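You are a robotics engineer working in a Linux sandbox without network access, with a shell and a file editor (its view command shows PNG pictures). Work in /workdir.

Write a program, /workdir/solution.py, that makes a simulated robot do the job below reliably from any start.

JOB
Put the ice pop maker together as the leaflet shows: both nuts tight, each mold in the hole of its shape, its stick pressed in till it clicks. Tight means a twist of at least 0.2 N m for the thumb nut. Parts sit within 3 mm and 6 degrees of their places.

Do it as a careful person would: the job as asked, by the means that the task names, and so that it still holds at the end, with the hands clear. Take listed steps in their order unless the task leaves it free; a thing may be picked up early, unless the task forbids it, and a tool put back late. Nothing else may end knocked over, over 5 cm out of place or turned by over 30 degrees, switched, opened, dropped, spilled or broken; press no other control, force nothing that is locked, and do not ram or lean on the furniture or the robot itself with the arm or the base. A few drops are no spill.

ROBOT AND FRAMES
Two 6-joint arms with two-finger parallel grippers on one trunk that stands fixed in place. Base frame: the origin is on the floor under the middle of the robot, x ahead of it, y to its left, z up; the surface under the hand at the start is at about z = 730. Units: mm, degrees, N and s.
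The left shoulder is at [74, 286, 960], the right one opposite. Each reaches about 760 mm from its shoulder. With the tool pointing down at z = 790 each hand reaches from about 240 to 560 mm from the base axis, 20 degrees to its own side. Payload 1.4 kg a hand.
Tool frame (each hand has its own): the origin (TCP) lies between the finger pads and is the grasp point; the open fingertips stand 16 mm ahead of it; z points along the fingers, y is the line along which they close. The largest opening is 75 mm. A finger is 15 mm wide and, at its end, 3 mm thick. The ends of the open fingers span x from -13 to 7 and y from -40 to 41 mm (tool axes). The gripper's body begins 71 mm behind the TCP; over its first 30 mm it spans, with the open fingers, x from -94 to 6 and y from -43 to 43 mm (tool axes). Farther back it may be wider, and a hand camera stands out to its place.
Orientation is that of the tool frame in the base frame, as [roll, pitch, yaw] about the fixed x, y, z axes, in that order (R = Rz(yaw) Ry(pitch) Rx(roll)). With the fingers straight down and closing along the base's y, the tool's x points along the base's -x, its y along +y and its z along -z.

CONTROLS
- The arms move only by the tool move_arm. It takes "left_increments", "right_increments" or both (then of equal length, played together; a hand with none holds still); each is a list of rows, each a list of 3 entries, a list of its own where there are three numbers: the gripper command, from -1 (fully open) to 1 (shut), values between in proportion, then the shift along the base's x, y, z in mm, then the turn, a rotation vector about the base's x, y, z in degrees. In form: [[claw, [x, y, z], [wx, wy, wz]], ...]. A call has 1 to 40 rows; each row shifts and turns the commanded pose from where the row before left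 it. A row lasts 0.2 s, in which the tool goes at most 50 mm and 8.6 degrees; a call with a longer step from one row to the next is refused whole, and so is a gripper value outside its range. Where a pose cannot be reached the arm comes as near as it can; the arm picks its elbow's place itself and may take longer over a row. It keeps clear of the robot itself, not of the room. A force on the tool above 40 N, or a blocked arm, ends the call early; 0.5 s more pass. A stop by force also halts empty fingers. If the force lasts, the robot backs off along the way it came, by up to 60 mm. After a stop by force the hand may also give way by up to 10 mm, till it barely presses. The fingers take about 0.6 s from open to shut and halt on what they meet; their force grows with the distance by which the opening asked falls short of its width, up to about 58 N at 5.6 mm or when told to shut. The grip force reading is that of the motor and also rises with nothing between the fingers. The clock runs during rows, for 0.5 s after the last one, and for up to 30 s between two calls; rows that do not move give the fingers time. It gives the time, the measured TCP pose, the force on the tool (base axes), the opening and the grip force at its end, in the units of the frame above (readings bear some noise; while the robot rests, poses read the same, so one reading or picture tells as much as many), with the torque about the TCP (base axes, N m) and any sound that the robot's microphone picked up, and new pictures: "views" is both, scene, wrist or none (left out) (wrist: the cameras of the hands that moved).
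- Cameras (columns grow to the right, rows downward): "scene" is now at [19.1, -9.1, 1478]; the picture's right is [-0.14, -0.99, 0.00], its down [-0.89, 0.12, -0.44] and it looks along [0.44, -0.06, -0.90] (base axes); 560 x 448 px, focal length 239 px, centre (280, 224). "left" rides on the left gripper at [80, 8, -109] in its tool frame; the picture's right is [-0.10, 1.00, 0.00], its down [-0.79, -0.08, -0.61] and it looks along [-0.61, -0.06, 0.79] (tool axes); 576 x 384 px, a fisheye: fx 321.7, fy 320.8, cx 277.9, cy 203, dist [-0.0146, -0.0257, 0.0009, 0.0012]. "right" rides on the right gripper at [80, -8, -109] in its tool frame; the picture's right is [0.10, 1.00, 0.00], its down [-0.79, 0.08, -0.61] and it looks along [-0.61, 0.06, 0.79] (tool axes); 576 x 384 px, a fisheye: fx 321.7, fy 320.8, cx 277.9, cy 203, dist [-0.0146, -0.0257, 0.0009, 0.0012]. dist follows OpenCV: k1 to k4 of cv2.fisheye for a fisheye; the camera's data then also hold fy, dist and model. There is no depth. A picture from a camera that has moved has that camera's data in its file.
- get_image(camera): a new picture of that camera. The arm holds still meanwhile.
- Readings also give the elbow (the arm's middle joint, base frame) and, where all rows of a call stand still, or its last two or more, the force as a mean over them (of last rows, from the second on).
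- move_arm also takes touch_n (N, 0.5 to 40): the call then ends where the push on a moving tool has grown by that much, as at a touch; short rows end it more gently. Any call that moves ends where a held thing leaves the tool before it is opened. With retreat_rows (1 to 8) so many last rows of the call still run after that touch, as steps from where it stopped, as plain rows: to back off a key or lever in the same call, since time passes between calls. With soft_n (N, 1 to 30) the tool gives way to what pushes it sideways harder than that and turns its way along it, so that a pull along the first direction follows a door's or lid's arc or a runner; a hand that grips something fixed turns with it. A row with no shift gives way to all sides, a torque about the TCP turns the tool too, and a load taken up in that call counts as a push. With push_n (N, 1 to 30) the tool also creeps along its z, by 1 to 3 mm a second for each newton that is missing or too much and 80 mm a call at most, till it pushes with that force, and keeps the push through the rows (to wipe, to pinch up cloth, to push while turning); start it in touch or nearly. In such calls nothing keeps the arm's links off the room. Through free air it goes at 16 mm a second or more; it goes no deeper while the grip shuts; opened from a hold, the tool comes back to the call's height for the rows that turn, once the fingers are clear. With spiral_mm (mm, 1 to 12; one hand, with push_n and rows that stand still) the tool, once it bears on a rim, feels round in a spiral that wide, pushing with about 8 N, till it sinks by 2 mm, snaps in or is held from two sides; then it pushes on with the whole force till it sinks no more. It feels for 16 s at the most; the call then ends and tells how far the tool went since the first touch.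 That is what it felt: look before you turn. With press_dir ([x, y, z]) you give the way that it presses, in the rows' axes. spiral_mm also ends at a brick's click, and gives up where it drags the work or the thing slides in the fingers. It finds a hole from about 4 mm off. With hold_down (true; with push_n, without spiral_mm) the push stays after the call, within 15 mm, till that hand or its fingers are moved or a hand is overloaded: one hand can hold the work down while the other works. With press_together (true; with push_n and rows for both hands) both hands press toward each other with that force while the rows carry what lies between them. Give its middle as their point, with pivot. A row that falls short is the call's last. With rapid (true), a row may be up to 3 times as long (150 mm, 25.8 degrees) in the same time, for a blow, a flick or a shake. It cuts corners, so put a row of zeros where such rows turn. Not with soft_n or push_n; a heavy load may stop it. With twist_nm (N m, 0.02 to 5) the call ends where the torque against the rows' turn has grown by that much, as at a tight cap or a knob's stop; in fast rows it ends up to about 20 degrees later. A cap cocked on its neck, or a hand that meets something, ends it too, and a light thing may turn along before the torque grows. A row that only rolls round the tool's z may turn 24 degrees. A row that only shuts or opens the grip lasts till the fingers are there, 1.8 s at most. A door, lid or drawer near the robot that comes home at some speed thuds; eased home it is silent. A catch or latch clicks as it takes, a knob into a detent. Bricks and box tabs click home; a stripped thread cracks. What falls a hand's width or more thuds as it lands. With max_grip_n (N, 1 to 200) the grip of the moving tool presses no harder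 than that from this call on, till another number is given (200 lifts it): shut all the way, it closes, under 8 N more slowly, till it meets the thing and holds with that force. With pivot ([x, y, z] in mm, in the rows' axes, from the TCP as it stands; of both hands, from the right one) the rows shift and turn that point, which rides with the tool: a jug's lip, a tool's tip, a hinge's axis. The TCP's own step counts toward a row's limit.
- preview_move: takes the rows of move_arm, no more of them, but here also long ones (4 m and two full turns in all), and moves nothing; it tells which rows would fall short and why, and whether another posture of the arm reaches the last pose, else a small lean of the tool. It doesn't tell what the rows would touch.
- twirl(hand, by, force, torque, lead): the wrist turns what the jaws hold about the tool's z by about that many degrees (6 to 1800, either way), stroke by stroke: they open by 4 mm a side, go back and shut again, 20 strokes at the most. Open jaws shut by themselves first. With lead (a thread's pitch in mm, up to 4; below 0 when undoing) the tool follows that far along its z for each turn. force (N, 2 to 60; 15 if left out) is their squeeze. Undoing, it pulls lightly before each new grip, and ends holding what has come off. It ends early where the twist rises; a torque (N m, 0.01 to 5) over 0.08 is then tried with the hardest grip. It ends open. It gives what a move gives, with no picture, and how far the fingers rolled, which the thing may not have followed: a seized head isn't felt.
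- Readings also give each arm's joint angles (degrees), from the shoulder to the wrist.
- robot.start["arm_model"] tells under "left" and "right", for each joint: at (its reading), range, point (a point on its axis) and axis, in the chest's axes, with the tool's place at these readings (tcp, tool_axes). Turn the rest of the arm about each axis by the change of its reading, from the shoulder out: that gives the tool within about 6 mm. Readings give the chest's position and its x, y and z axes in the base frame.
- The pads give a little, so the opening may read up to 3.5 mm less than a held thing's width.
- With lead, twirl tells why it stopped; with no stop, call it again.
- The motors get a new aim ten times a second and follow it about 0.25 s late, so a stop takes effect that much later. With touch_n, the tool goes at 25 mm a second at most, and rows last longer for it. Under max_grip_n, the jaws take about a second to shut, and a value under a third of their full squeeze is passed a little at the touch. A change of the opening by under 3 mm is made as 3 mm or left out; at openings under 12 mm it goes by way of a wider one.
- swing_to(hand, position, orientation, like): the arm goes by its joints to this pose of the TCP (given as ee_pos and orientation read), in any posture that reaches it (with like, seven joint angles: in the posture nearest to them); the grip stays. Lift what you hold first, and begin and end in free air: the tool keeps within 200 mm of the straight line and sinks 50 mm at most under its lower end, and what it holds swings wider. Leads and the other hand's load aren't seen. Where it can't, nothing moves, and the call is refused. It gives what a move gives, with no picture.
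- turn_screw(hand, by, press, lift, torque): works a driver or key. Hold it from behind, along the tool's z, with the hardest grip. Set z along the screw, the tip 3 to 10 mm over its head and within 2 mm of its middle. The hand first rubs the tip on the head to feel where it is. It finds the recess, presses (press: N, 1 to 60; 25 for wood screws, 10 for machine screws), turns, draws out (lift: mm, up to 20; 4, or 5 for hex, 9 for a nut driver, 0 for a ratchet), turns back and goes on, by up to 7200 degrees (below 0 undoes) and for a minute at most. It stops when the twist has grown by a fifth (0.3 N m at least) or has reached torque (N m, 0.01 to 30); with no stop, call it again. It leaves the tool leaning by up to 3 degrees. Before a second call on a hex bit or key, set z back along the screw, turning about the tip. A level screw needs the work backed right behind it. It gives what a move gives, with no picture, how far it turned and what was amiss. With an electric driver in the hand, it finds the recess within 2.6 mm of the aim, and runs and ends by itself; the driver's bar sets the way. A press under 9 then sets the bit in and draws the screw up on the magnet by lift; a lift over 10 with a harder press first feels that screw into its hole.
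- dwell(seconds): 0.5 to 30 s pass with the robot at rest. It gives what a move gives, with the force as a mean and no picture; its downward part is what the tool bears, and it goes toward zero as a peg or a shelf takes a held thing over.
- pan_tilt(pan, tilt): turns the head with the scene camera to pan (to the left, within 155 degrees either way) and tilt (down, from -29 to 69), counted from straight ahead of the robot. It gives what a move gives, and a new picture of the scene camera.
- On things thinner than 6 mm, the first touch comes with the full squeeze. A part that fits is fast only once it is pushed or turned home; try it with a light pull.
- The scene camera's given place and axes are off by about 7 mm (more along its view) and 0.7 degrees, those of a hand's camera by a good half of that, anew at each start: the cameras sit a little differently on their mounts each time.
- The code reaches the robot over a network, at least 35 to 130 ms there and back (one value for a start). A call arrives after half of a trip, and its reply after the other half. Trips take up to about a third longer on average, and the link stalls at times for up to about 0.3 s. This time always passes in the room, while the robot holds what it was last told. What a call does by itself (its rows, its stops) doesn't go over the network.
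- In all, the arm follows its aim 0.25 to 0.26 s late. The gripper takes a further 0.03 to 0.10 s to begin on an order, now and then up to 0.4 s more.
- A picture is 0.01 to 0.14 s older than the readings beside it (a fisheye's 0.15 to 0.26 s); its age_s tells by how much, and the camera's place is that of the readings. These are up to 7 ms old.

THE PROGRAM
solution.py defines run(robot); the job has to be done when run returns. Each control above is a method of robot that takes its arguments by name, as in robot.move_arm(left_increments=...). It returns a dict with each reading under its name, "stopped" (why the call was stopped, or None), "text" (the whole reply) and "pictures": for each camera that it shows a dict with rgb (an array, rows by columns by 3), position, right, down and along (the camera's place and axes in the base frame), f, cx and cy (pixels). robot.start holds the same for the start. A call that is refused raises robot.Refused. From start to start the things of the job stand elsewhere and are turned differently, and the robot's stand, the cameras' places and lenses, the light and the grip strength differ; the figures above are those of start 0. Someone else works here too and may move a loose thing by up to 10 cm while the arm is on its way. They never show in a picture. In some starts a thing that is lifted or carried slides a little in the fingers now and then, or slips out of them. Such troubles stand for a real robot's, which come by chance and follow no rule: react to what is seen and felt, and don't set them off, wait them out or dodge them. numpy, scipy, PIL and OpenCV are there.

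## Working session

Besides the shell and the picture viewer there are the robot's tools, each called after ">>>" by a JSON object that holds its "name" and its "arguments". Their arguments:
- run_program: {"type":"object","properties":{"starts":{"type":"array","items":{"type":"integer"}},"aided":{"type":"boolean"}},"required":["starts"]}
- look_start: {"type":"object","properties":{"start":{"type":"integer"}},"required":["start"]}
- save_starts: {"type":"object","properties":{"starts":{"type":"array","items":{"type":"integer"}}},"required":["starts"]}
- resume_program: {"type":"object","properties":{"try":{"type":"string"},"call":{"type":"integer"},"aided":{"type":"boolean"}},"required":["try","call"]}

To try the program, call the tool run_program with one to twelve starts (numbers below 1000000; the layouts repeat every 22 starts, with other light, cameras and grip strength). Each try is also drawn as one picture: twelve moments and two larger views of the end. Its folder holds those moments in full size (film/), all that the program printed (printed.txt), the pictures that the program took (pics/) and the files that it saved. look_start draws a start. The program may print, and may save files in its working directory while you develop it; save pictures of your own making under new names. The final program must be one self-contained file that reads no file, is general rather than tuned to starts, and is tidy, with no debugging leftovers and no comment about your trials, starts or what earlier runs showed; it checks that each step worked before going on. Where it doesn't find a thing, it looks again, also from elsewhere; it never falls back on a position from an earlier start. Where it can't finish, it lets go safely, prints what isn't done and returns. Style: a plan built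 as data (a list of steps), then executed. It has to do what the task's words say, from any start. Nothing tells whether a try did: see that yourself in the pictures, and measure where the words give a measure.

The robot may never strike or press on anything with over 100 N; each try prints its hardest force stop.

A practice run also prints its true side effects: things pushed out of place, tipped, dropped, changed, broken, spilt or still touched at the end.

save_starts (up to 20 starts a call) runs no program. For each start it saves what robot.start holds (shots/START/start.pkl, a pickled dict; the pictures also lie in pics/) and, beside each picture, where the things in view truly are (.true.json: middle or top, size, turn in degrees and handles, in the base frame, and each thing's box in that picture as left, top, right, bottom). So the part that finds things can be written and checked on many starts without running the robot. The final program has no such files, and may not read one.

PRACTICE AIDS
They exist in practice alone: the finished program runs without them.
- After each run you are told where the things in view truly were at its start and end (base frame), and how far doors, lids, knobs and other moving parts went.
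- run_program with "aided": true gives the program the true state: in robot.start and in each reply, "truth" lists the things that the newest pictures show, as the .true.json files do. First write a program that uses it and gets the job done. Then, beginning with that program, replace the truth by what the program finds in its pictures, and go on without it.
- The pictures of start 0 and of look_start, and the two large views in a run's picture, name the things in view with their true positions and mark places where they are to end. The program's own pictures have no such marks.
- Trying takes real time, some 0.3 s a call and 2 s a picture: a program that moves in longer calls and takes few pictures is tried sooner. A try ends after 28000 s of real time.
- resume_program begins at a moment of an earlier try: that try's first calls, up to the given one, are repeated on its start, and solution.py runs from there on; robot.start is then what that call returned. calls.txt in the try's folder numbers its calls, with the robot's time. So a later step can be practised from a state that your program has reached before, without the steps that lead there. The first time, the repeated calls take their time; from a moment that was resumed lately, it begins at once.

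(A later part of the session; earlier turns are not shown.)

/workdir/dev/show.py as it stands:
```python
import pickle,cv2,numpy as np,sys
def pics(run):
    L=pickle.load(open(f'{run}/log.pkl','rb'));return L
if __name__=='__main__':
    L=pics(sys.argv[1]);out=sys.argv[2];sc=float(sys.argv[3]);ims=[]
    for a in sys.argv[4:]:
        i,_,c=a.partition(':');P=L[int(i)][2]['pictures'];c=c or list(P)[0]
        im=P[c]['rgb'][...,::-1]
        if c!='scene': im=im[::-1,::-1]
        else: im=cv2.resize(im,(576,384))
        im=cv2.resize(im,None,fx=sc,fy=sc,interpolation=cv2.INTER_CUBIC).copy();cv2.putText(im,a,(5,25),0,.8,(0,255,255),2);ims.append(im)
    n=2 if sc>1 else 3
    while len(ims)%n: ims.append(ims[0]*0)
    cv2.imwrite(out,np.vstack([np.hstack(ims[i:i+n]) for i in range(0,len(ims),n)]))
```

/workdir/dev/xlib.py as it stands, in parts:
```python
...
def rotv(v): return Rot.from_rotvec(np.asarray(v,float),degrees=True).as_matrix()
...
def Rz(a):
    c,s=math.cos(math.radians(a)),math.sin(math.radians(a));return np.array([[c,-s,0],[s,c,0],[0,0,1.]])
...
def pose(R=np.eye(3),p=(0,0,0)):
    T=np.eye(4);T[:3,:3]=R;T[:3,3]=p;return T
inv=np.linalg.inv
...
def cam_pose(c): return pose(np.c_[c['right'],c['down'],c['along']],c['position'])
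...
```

View /workdir/v/a.png

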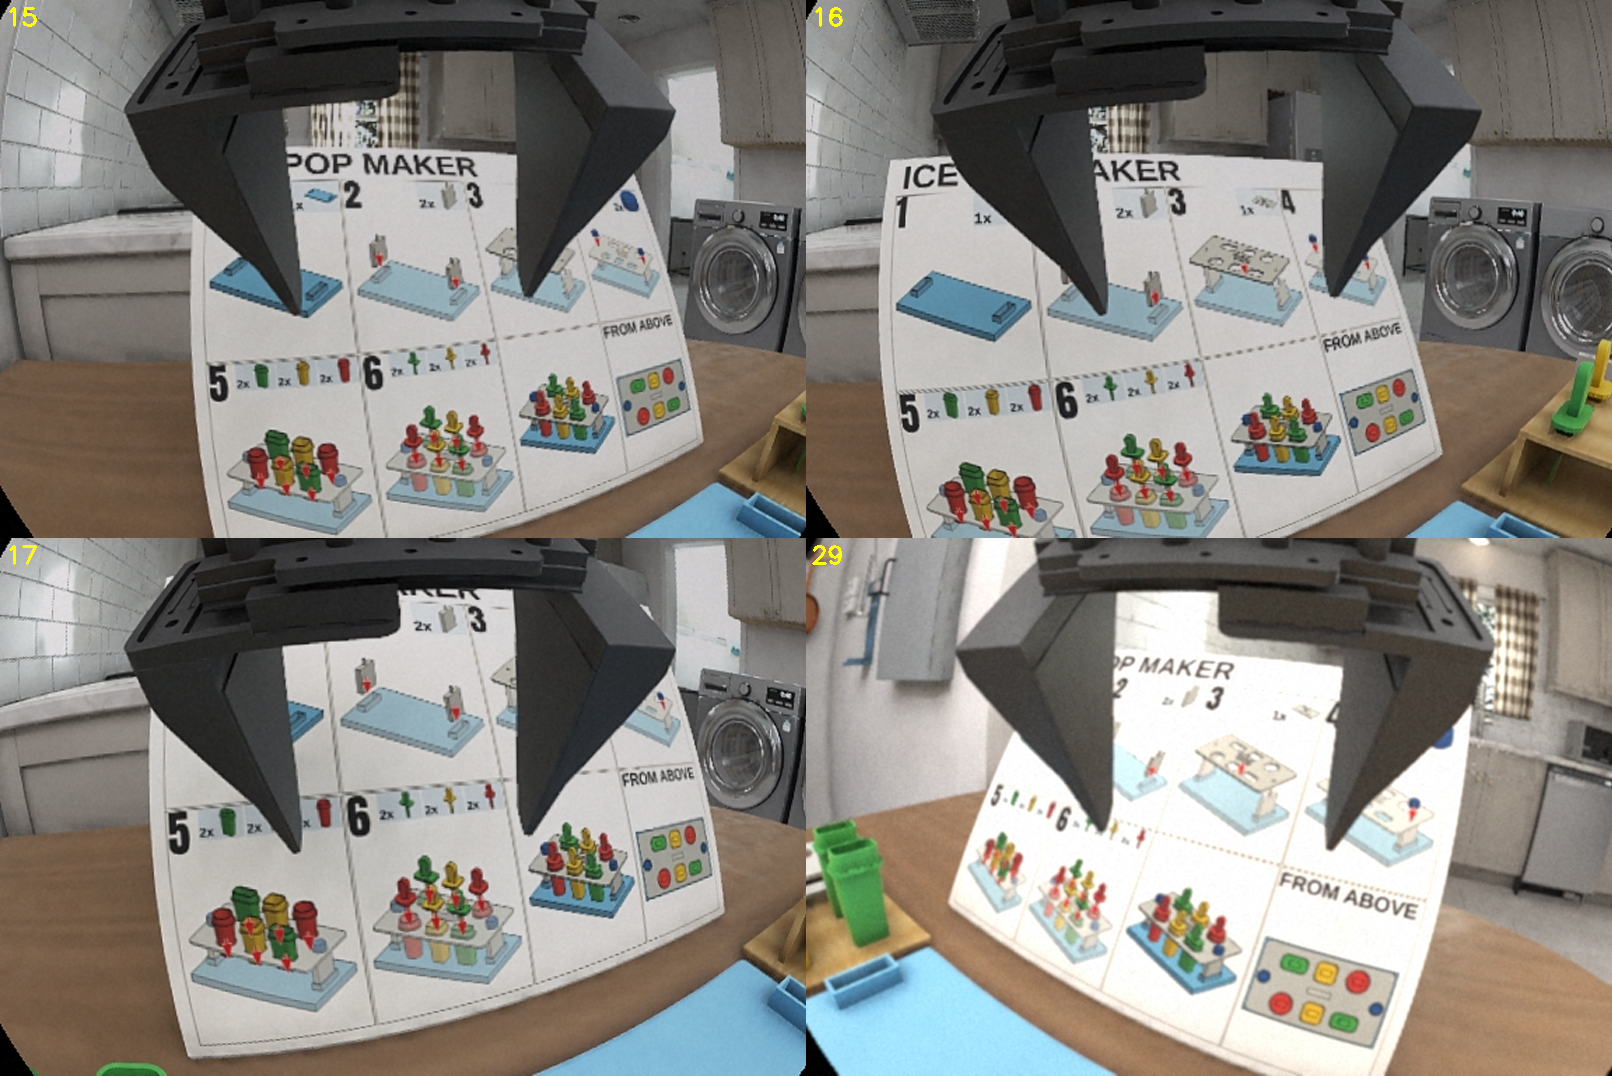

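View /workdir/v/b.png

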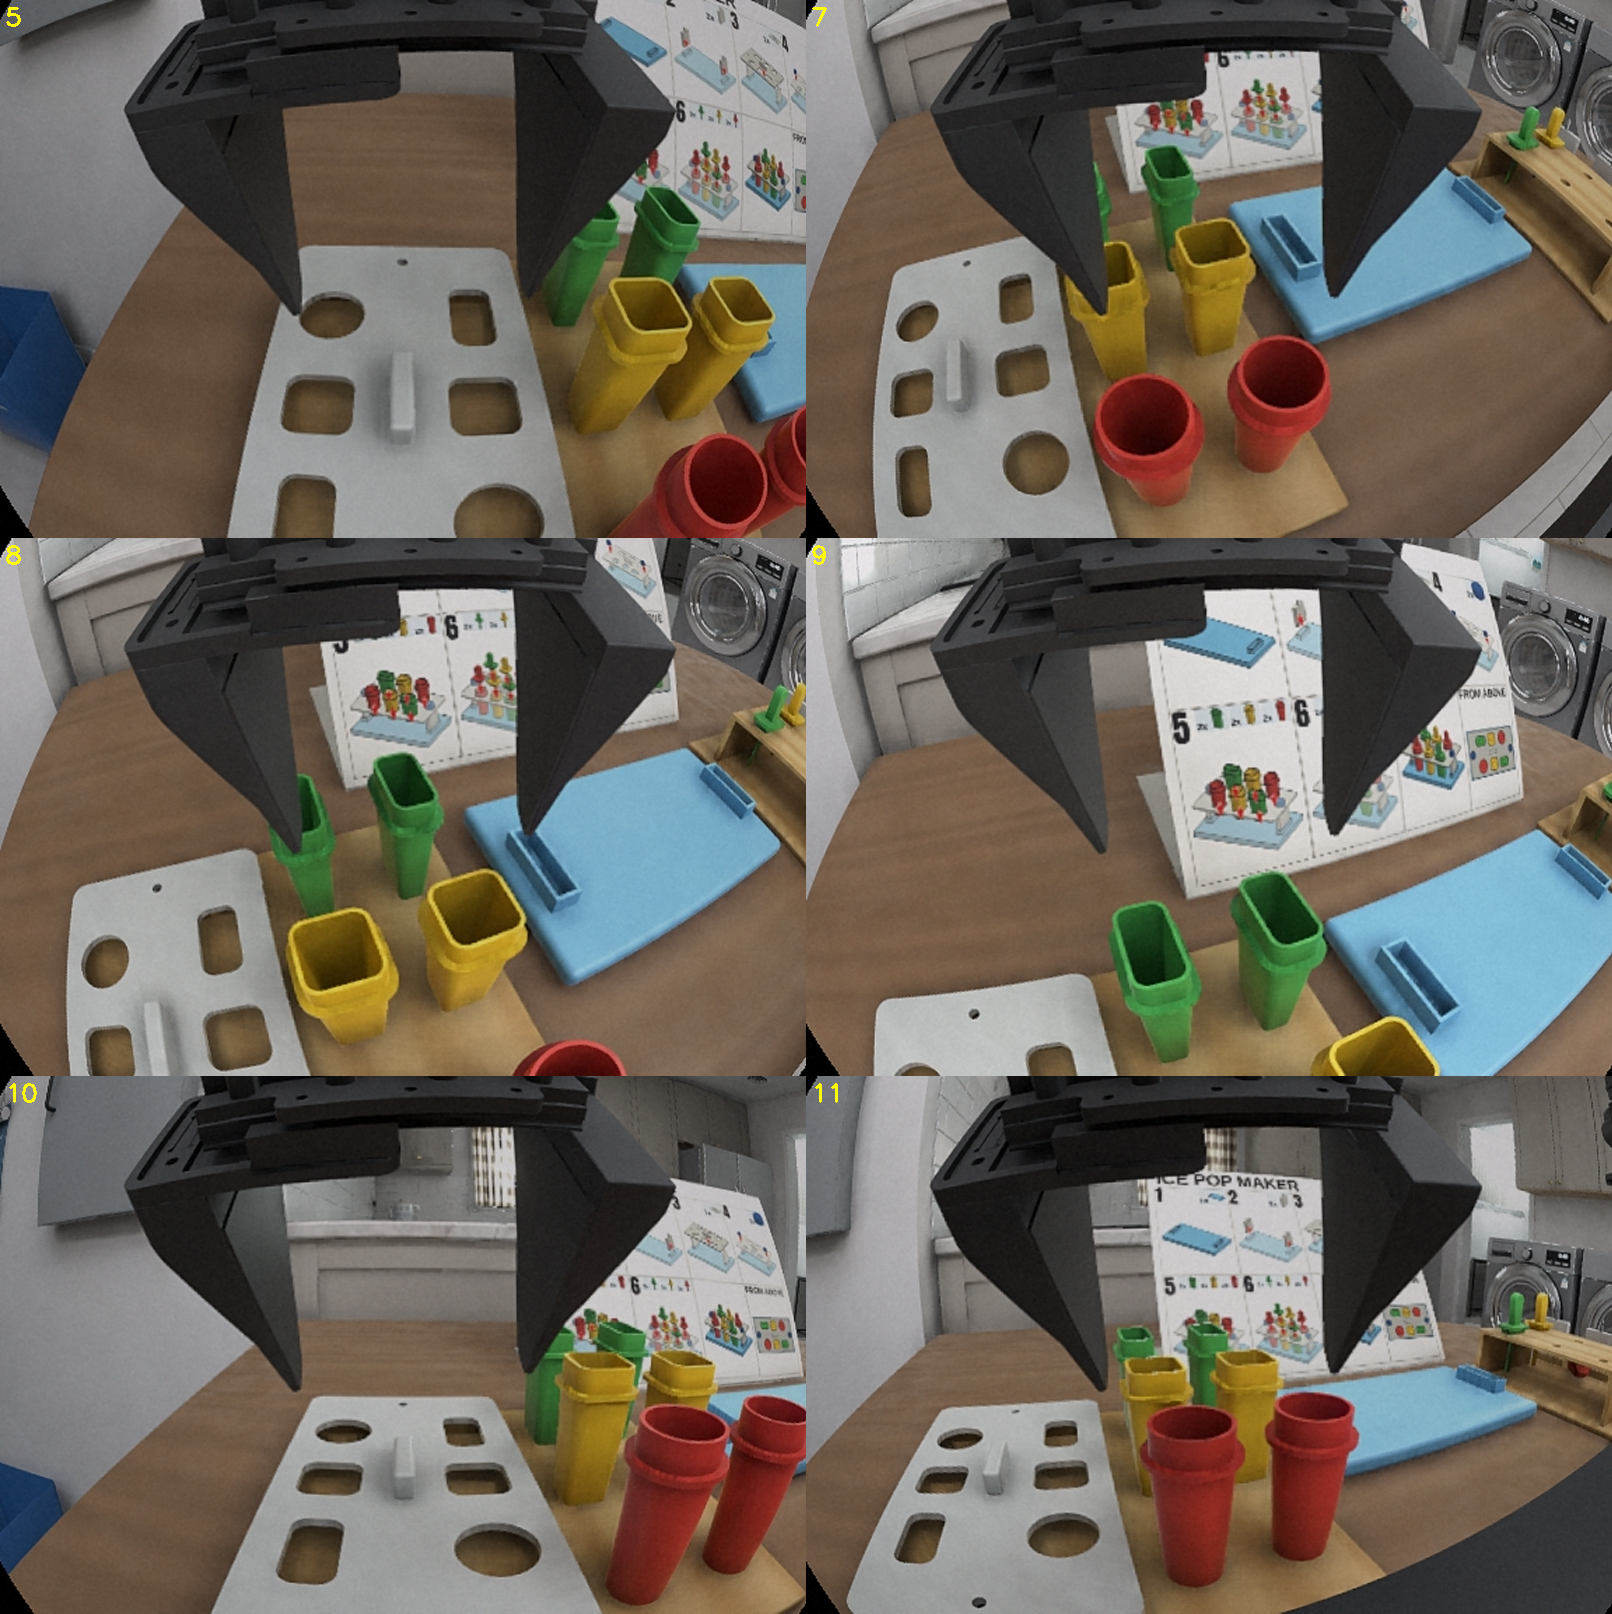

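```bash
cd /workdir; python3 dev/show.py runs/004_start0 v/a.png 1.4 19 20 21 22;python3 dev/show.py runs/004_start0 v/b.png 1.4 23 24 25 26 13 14; python3 -c "
import pickle
L=pickle.load(open('runs/004_start0/log.pkl','rb'))
print(L[11][2]['left hand out of reach, approached as far as the arm can'])"
```

```text
row 4 (row 4: the arm would meet the robot's body; short by 18.0 mm and 3.0 degrees)
```

View /workdir/v/a.png

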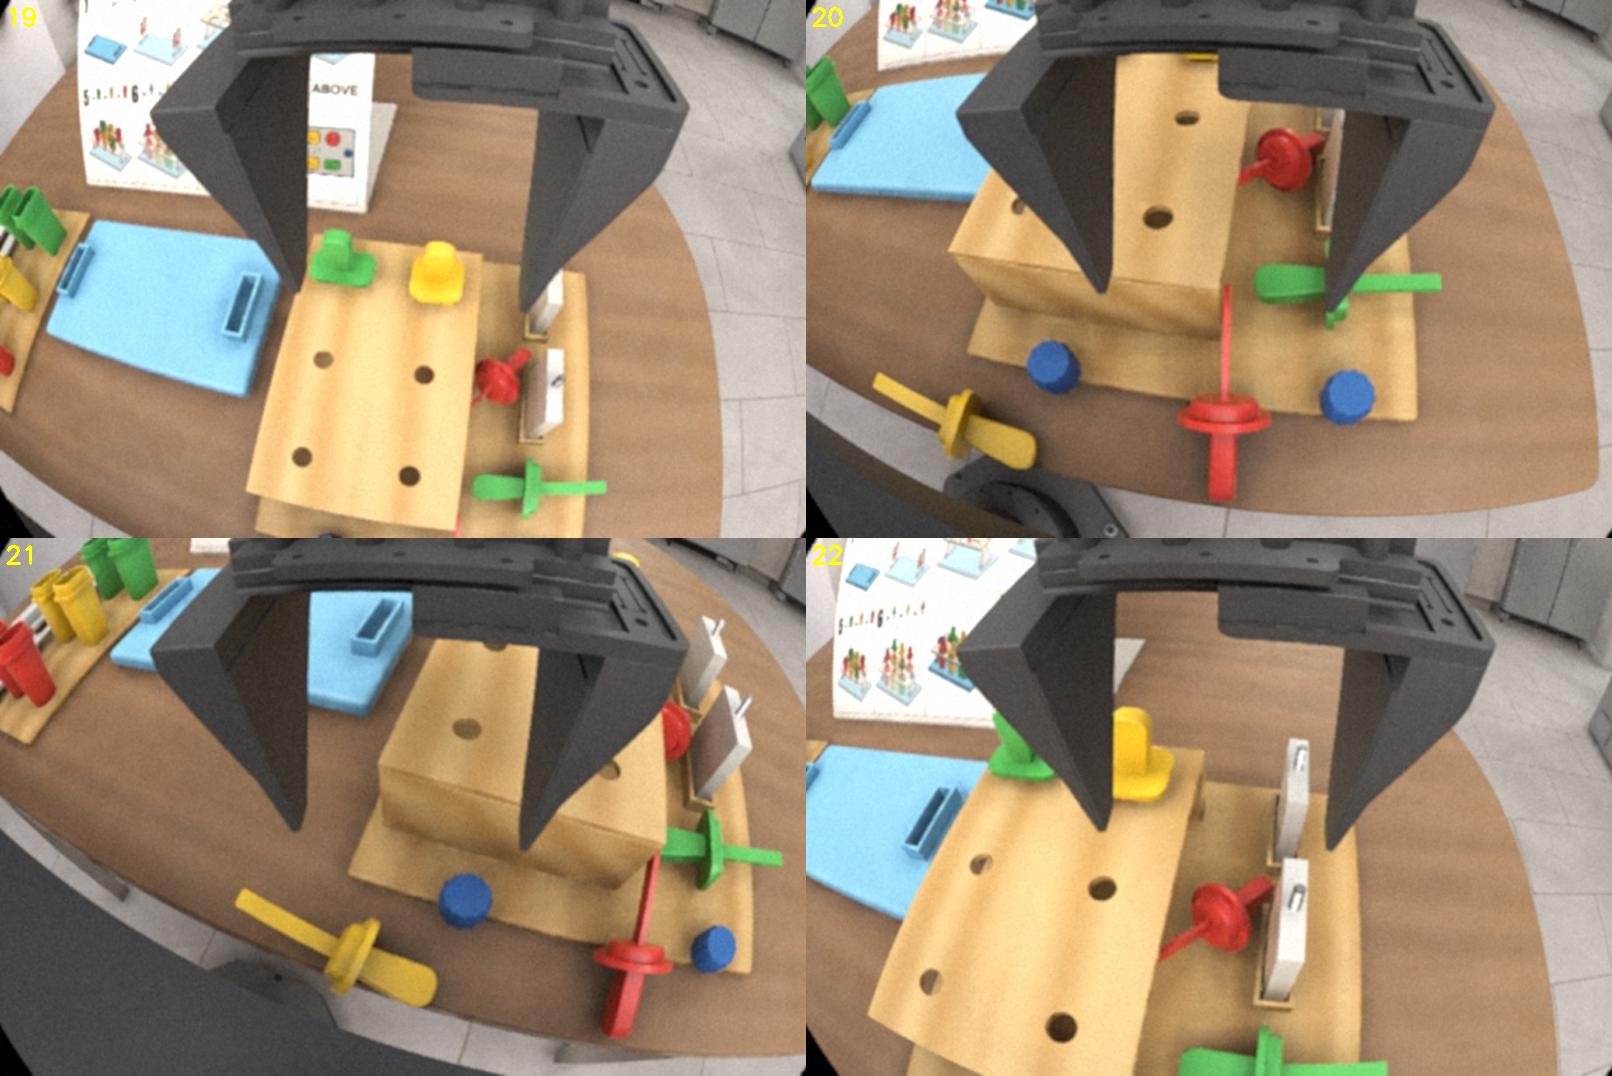

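View /workdir/v/b.png

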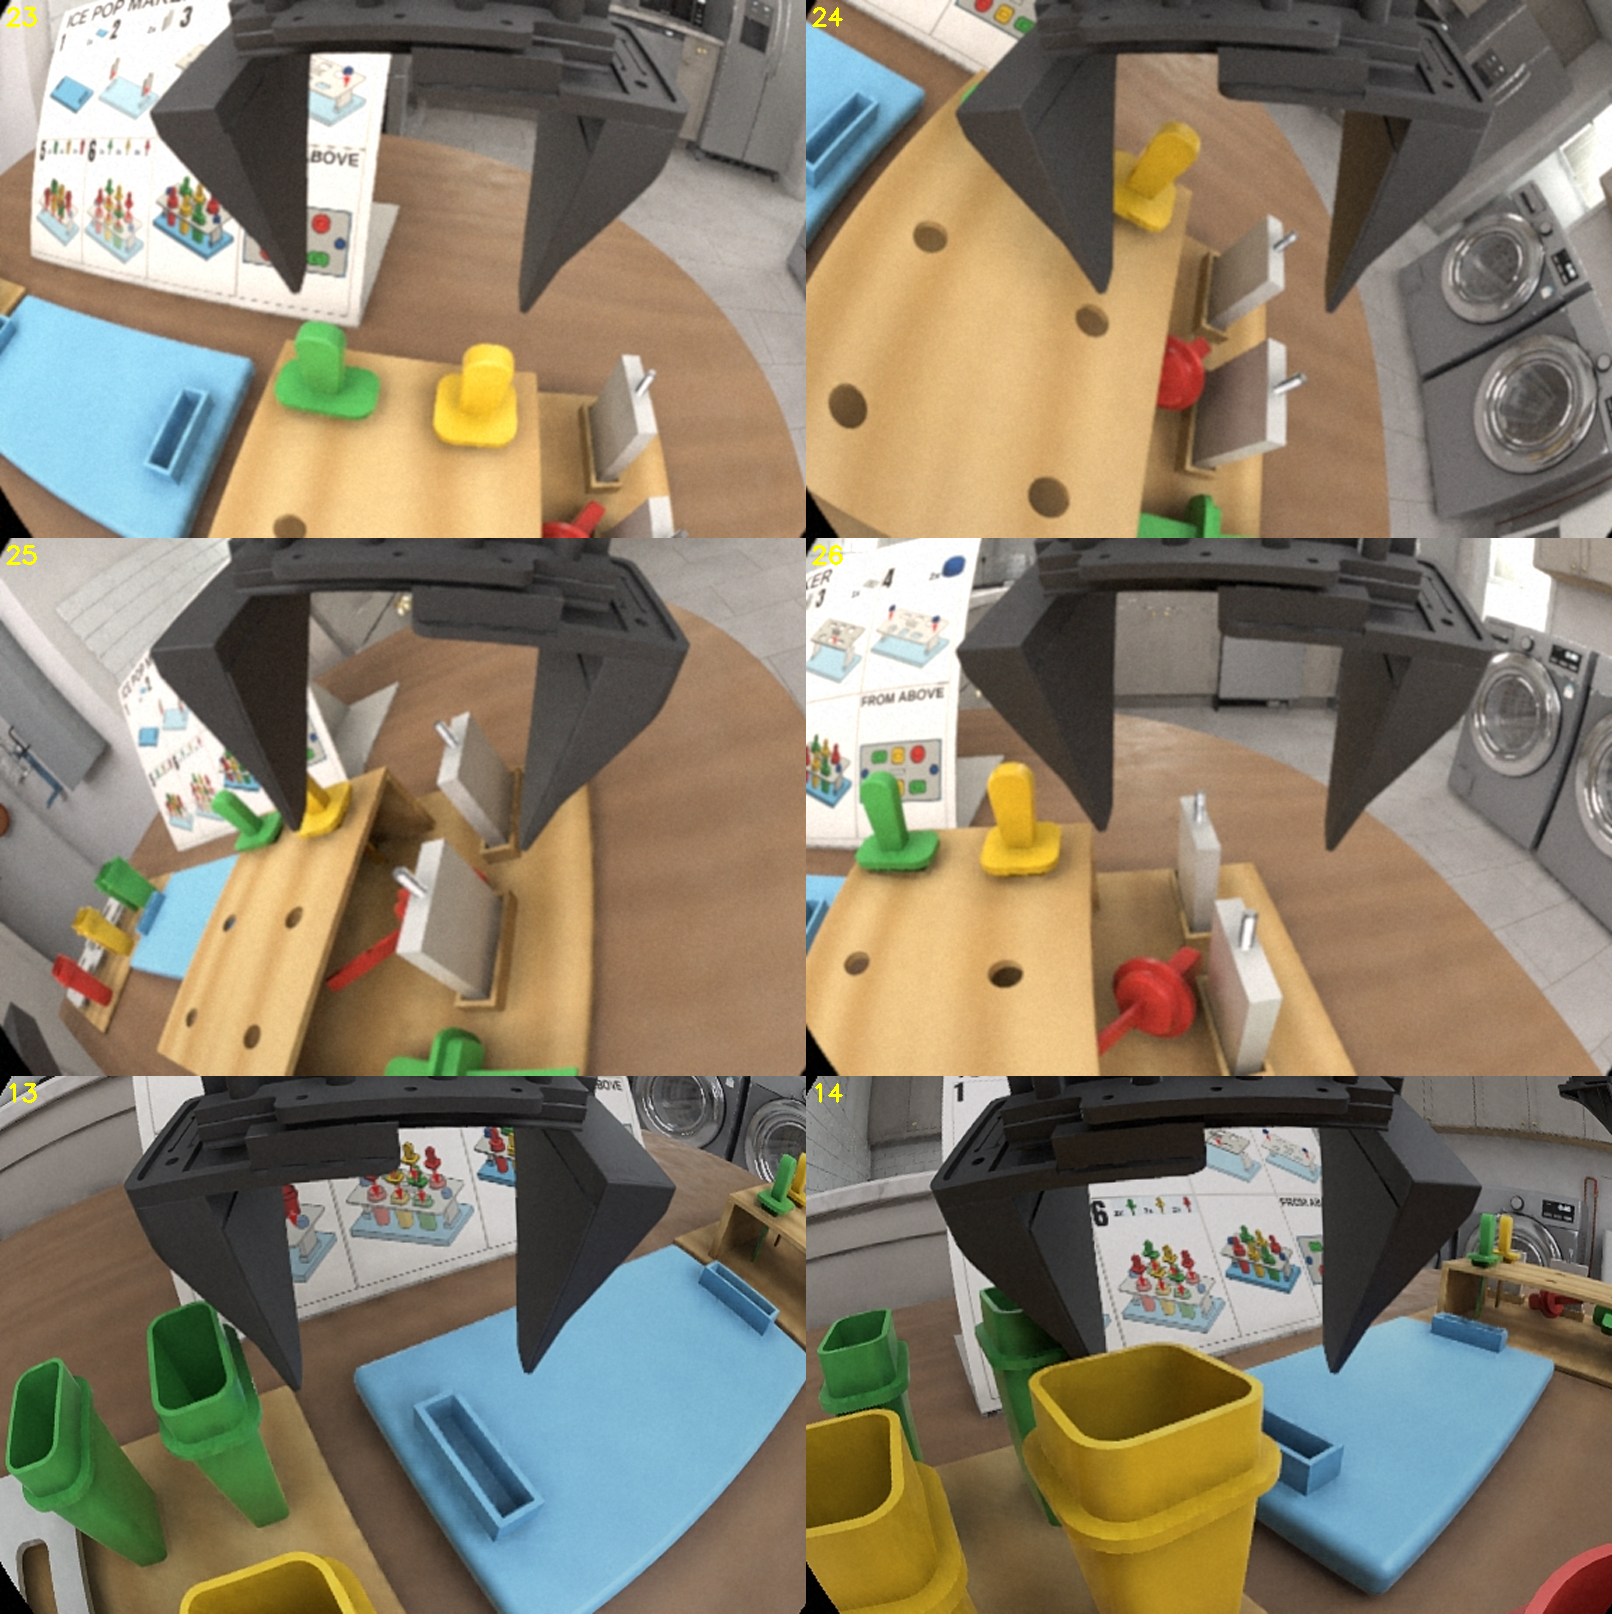

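```bash
cd /workdir
cat > dev/t3.py <<'E'
import pickle,cv2,numpy as np
out=[]
for h in ('left','right'):
    ims=np.array([pickle.load(open(f'shots/{s}/start.pkl','rb'))['pictures'][h]['rgb'] for s in range(24)]).astype(float)
    out.append(cv2.resize(ims.mean(0)[::-1,::-1,::-1].astype(np.uint8),None,fx=1.4,fy=1.4)[:380])
cv2.imwrite('v/a.png',np.hstack(out))
E
python3 dev/t3.py; python3 -c "
import pickle
L=pickle.load(open('runs/004_start0/log.pkl','rb'))
print(L[20][2]['truth'][:3], len(L[20][2]['truth']));print(L[20][2]['pictures']['right'].keys())
for i in (20,21,22,25): print([(t['name'],t['centre'],t['yaw'],t['tilt']) for t in L[i][2]['truth'] if 'flat pop' in t['name']])"
```

```text
[{'name': 'freezer base', 'centre': [440.0, -65.0, 747.0], 'size': [280.0, 160.0, 35.0], 'yaw': -90.0, 'tilt': 0, 'foot_top_z': [730.0, 765.0]}, {'name': 'end stand', 'centre': [390.0, -450.0, 782.0], 'size': [12.0, 56.0, 88.0], 'yaw': -90.0, 'tilt': 0, 'foot_top_z': [738.0, 826.0]}, {'name': 'end stand', 'centre': [485.0, -450.0, 782.0], 'size': [12.0, 56.0, 88.0], 'yaw': -90.0, 'tilt': 0, 'foot_top_z': [738.0, 826.0]}] 16
dict_keys(['position', 'right', 'down', 'along', 'f', 'cx', 'cy', 'fy', 'dist', 'model', 'age_s', 'rgb'])
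[]
[]
[]
[]
```

View /workdir/v/a.png

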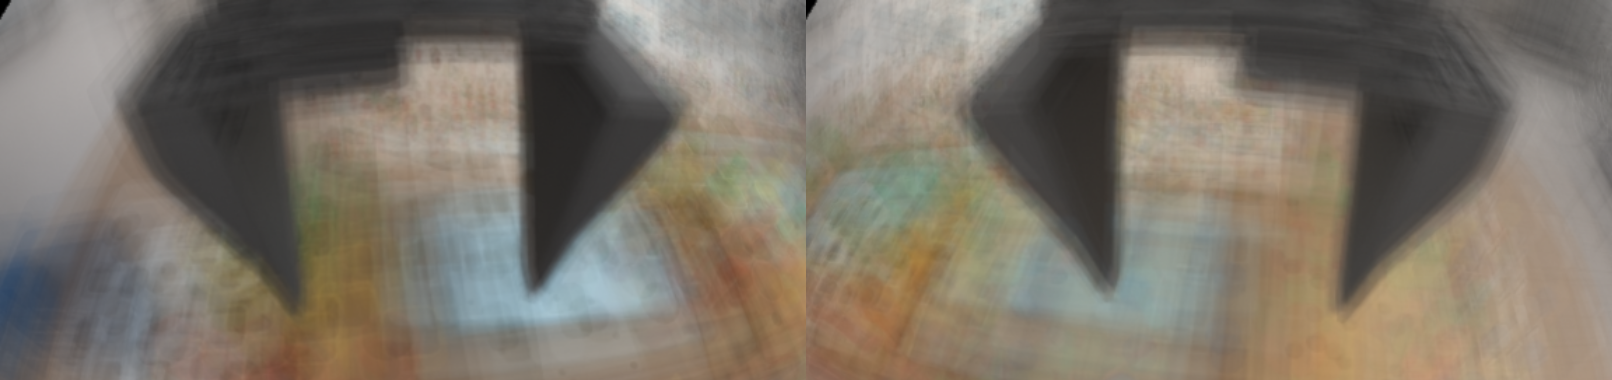

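```bash
cd /workdir; cat > dev/vis.py <<'E'
import cv2
from xlib import *
from scipy.spatial import ConvexHull, cKDTree
def apply(T,P): return P@T[:3,:3].T+T[:3,3]
def unit(v): return v/np.linalg.norm(v,axis=-1,keepdims=True)
def ring(a,b,r,z,c=(0,0),n=5):
    """rounded rectangle, full sizes a,b, corner radius r"""
    r=min(r,a/2,b/2)
    if r==0: n=1
    if r==a/2==b/2: n=9
    P=[]
    for k,(sx,sy) in enumerate(((1,1),(-1,1),(-1,-1),(1,-1))):
        t=(k+np.linspace(0,1,n))*np.pi/2
        P.append(np.c_[sx*(a/2-r)+r*np.cos(t)+c[0],sy*(b/2-r)+r*np.sin(t)+c[1],np.full(n,z)])
    P=np.vstack(P)
    return P[np.linalg.norm(P-np.roll(P,1,0),axis=1)>1e-6]
def box(a,b,z0,z1,c=(0,0),r=0): return np.vstack([ring(a,b,r,z0,c),ring(a,b,r,z1,c)])
def along(A,B,step):
    n=max(1,int(round(np.linalg.norm(B-A)/step)));return A+(B-A)*((np.arange(n)+.5)/n)[:,None]
class Shape:
    def __init__(s,solids,loops=(),step=3.):
        s.planes=[];s.verts=[];E=[]
        for k,V in enumerate(solids):
            H=ConvexHull(V);eq=H.equations
            _,i=np.unique(np.round(eq/(1,1,1,30),3),axis=0,return_index=True)
            s.planes.append(eq[i]);s.verts.append(V[H.vertices])
            for f,(tri,nb) in enumerate(zip(H.simplices,H.neighbors)):
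                for j,g in enumerate(nb):
                    if g>f and eq[f,:3]@eq[g,:3]<0.9995:
                        A,B=V[tri[(j+1)%3]],V[tri[(j+2)%3]]
                        for p in along(A,B,step): E.append(np.r_[p,unit(B-A),eq[f,:3],eq[g,:3],k,min(1,np.linalg.norm(B-A)/step)])
        for k,(L,n) in enumerate(loops):
            for A,B in zip(L,np.roll(L,-1,0)):
                for p in along(A,B,step): E.append(np.r_[p,unit(B-A),n,n,100+k,min(1,np.linalg.norm(B-A)/step)])
        E=np.array(E);s.p,s.t,s.n1,s.n2,s.part,s.w=E[:,:3],E[:,3:6],E[:,6:9],E[:,9:12],E[:,12].astype(int),E[:,13]
        s.sharp=((s.n1*s.n2).sum(1)<0.5)|(s.part>=100)
        ok=np.ones(len(E),bool)
        for k,pl in enumerate(s.planes): ok&=~(((s.p@pl[:,:3].T+pl[:,3]).max(1)<0.05)&(s.part!=k)&(s.part<100))
        for a in ('p','t','n1','n2','part','w','sharp'): setattr(s,a,getattr(s,a)[ok])
    def blocks(s,eye,P,gap=0.7):
        D=P-eye;L=np.linalg.norm(D,axis=1);D=D/L[:,None];out=np.zeros(len(P),bool)
        for pl,V in zip(s.planes,s.verts):
            c=V.mean(0);r=np.linalg.norm(V-c,axis=1).max();t=D@(c-eye)
            i=np.flatnonzero((((c-eye)**2).sum()-t*t<r*r)&(t-r<L)&~out)
            if not len(i): continue
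            a=D[i]@pl[:,:3].T;b=-(pl[:,:3]@eye+pl[:,3]+0.15);t=b/np.where(abs(a)<1e-9,1e-9,a)
            t0=np.where(a<0,t,0).max(1);t1=np.where(a>=0,t,1e9).min(1)
            out[i]=(t0<t1)&(t0<L[i]-gap)
        return out
    def edges(s,eye,creases=True):
        v=eye-s.p;f1=(v*s.n1).sum(1)>0;f2=(v*s.n2).sum(1)>0
        i=np.flatnonzero((f1!=f2)|(f1&f2&s.sharp&(creases|(s.part>=100))))
        return i[~s.blocks(eye,s.p[i])]
class Cam:
    def __init__(s,c):
        s.f=np.array([c['f'],c.get('fy',c['f'])]);s.c=np.array([c['cx'],c['cy']]);s.k=c.get('dist');s.rgb=c['rgb'];s.T=cam_pose(c)
        u,_,vt=np.linalg.svd(s.T[:3,:3]);s.T[:3,:3]=u@vt
        s.lab=cv2.cvtColor(s.rgb.astype(np.float32)/255,cv2.COLOR_RGB2Lab);s.size=np.array(s.rgb.shape[1::-1])
    def bend(s,t): q=t*t;k=s.k;return t*(1+q*(k[0]+q*(k[1]+q*(k[2]+q*k[3]))))
    def proj(s,P):
        if s.k is None: return P[:,:2]/np.maximum(P[:,2:],1)*s.f+s.c
        r=np.hypot(P[:,0],P[:,1])+1e-9;t=np.minimum(np.arctan2(r,P[:,2]),1.5)
        return P[:,:2]*(s.bend(t)/r)[:,None]*s.f+s.c
    def rays(s,uv):
        m=(np.atleast_2d(uv)-s.c)/s.f
        if s.k is None: return unit(np.c_[m,np.ones(len(m))])
        d=np.hypot(*m.T)+1e-9;t=d.copy()
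        for _ in range(12): t+=d-s.bend(t)
        return np.c_[m*(np.sin(t)/d)[:,None],np.cos(t)]
    def px(s,P,T=None): return s.proj(apply(inv(s.T if T is None else T),np.atleast_2d(P)))
    def onz(s,uv,z):
        D=s.rays(uv)@s.T[:3,:3].T;return s.T[:3,3]+D*((z-s.T[2,3])/D[:,2])[:,None]
def sample(im,uv):
    uv=uv.astype(np.float32)
    if uv.ndim==2: return cv2.remap(im,uv[None,:,0],uv[None,:,1],cv2.INTER_LINEAR,borderMode=cv2.BORDER_REPLICATE)[0]
    return cv2.remap(im,uv[...,0],uv[...,1],cv2.INTER_CUBIC,borderMode=cv2.BORDER_REPLICATE)
def visible(cam,objs,k,mask=None,creases=True):
    sh,T=objs[k];eye=cam.T[:3,3];i=sh.edges(apply(inv(T),eye),creases);P=apply(T,sh.p[i]);uv=cam.px(P)
    ok=(uv>4).all(1)&(uv<cam.size-5).all(1)&(apply(inv(cam.T),P)[:,2]>20)
    if mask is not None: ok[ok]=sample(mask,uv[ok])<0.5 if ok.any() else False
    for j,(s2,T2) in enumerate(objs):
        if j!=k and ok.any(): ok[ok]=~s2.blocks(apply(inv(T2),eye),apply(inv(T2),P[ok]))
    return i[ok]
def profile(cam,P,Tn,K):
    uv=cam.px(P);t=unit(cam.px(P+Tn*.1)-uv);n=t[:,::-1]*(1,-1);s=np.arange(-K-.5,K+.51,.5)
    v=sum(sample(cam.lab,uv[:,None]+n[:,None]*s[None,:,None]+t[:,None]*o) for o in (-1.2,0,1.2))/3
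    return uv,n,s[1:-1],np.linalg.norm(v[:,2:]-v[:,:-2],axis=2)
def peaks(s,g,floor=2.5):
    a,b,c=g[:,:-2],g[:,1:-1],g[:,2:];pk=(b>a)&(b>=c)&(b>floor)
    return s[1:-1]+np.where(pk,0.25*(a-c)/np.minimum(a-2*b+c,-1e-6),0),np.where(pk,b,0)
def twist(x,c=np.zeros(3)):
    R=rotv(x[3:]);return pose(R,x[:3]+c-R@c)
def draw(cam,objs,sc=2,mask=None,flip=True,crop=None):
    im=cv2.resize(cam.rgb[...,::-1],None,fx=sc,fy=sc,interpolation=cv2.INTER_CUBIC).copy()
    for k,(sh,T) in enumerate(objs):
        i=visible(cam,objs,k,mask)
        if len(i):
            for u in (cam.px(apply(T,sh.p[i]))+.5)*sc-.5: cv2.circle(im,tuple((u*16).astype(int).tolist()),12,(255,0,255),-1,cv2.LINE_AA,4)
    if crop is not None: im=im[int(crop[1]*sc):int(crop[3]*sc),int(crop[0]*sc):int(crop[2]*sc)]
    return im[::-1,::-1].copy() if flip and cam.k is not None else im
def ortho(cam,z,x0,x1,y0,y1,sc=4,grid=10):
    X,Y=np.meshgrid(np.arange(x1,x0,-1/sc),np.arange(y1,y0,-1/sc),indexing='ij')
    uv=cam.px(np.c_[X.ravel(),Y.ravel(),np.full(X.size,z)]).reshape(*X.shape,2)
    im=sample(cam.rgb[...,::-1].copy(),uv)
    for x in range(-1000,1000,grid):
        for y in range(-1000,1000,grid):
            if x0<x<x1 and y0<y<y1: cv2.circle(im,(int((y1-y)*sc),int((x1-x)*sc)),2 if x%50==0 and y%50==0 else 1,(255,0,255),-1)
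    return im
def grid(ims,n):
    H=max(i.shape[0] for i in ims);W=max(i.shape[1] for i in ims)
    ims=[np.pad(i,((0,H-i.shape[0]),(0,W-i.shape[1]),(0,0))) for i in ims]
    while len(ims)%n: ims.append(ims[0]*0)
    return np.vstack([np.hstack(ims[i:i+n]) for i in range(0,len(ims),n)])
E
cat > dev/m0.py <<'E'
from vis import *
Z=np.array([0,0,1.])
def mold(a,b,r,a0,b0,r0,zc=68,tc=4,c=4,wall=2):
    return Shape([np.vstack([ring(a0,b0,r0,0),ring(a,b,r,zc),ring(a,b,r,89)]),box(a+2*c,b+2*c,zc,zc+tc,r=r+c)],[(ring(a-2*wall,b-2*wall,r-wall,89),Z)])
MOLD={'round':mold(38,38,19,28,28,14),'square':mold(36,36,7,26,26,5),'flat':mold(48,26,7,38,18,5)}
holes=[(ring(a,b,r,5,c),Z) for a,b,r,c in [(40,40,20,(70,40)),(40,40,20,(-70,-40)),(38,38,8,(0,40)),(38,38,8,(0,-40)),(50,28,8,(70,-40)),(50,28,8,(-70,40)),(7,7,3.5,(120,0)),(7,7,3.5,(-120,0))]]
PLATE=Shape([box(272,154,0,5,r=14),box(44,10,5,23,r=0)],holes)
BASE=Shape([np.vstack([ring(274,154,5,0),ring(280,160,8,4),ring(280,160,8,12),ring(274,154,5,16)])]+[box(19,63,16,35,(x,0)) for x in (-120,120)],[(ring(13,57,0,35,(x,0)),Z) for x in (-120,120)])
def world0():
    o=[(BASE,pose(Rz(-90),(440,-65,730))),(PLATE,pose(p=(390,310,750)))]
    for n,x in (('round',300),('square',390),('flat',480)):
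        for y in (138,200): o.append((MOLD[n],pose(p=(x,y,738))))
    return o
if __name__=='__main__':
    L=pickle.load(open('runs/004_start0/log.pkl','rb'))
    ims=[draw(Cam(list(L[i][2]['pictures'].values())[0]),world0(),1.3) for i in (4,6,12,28)]
    cv2.imwrite('v/a.png',grid(ims,2))
E
python3 dev/m0.py
```

```text
(no output)
```

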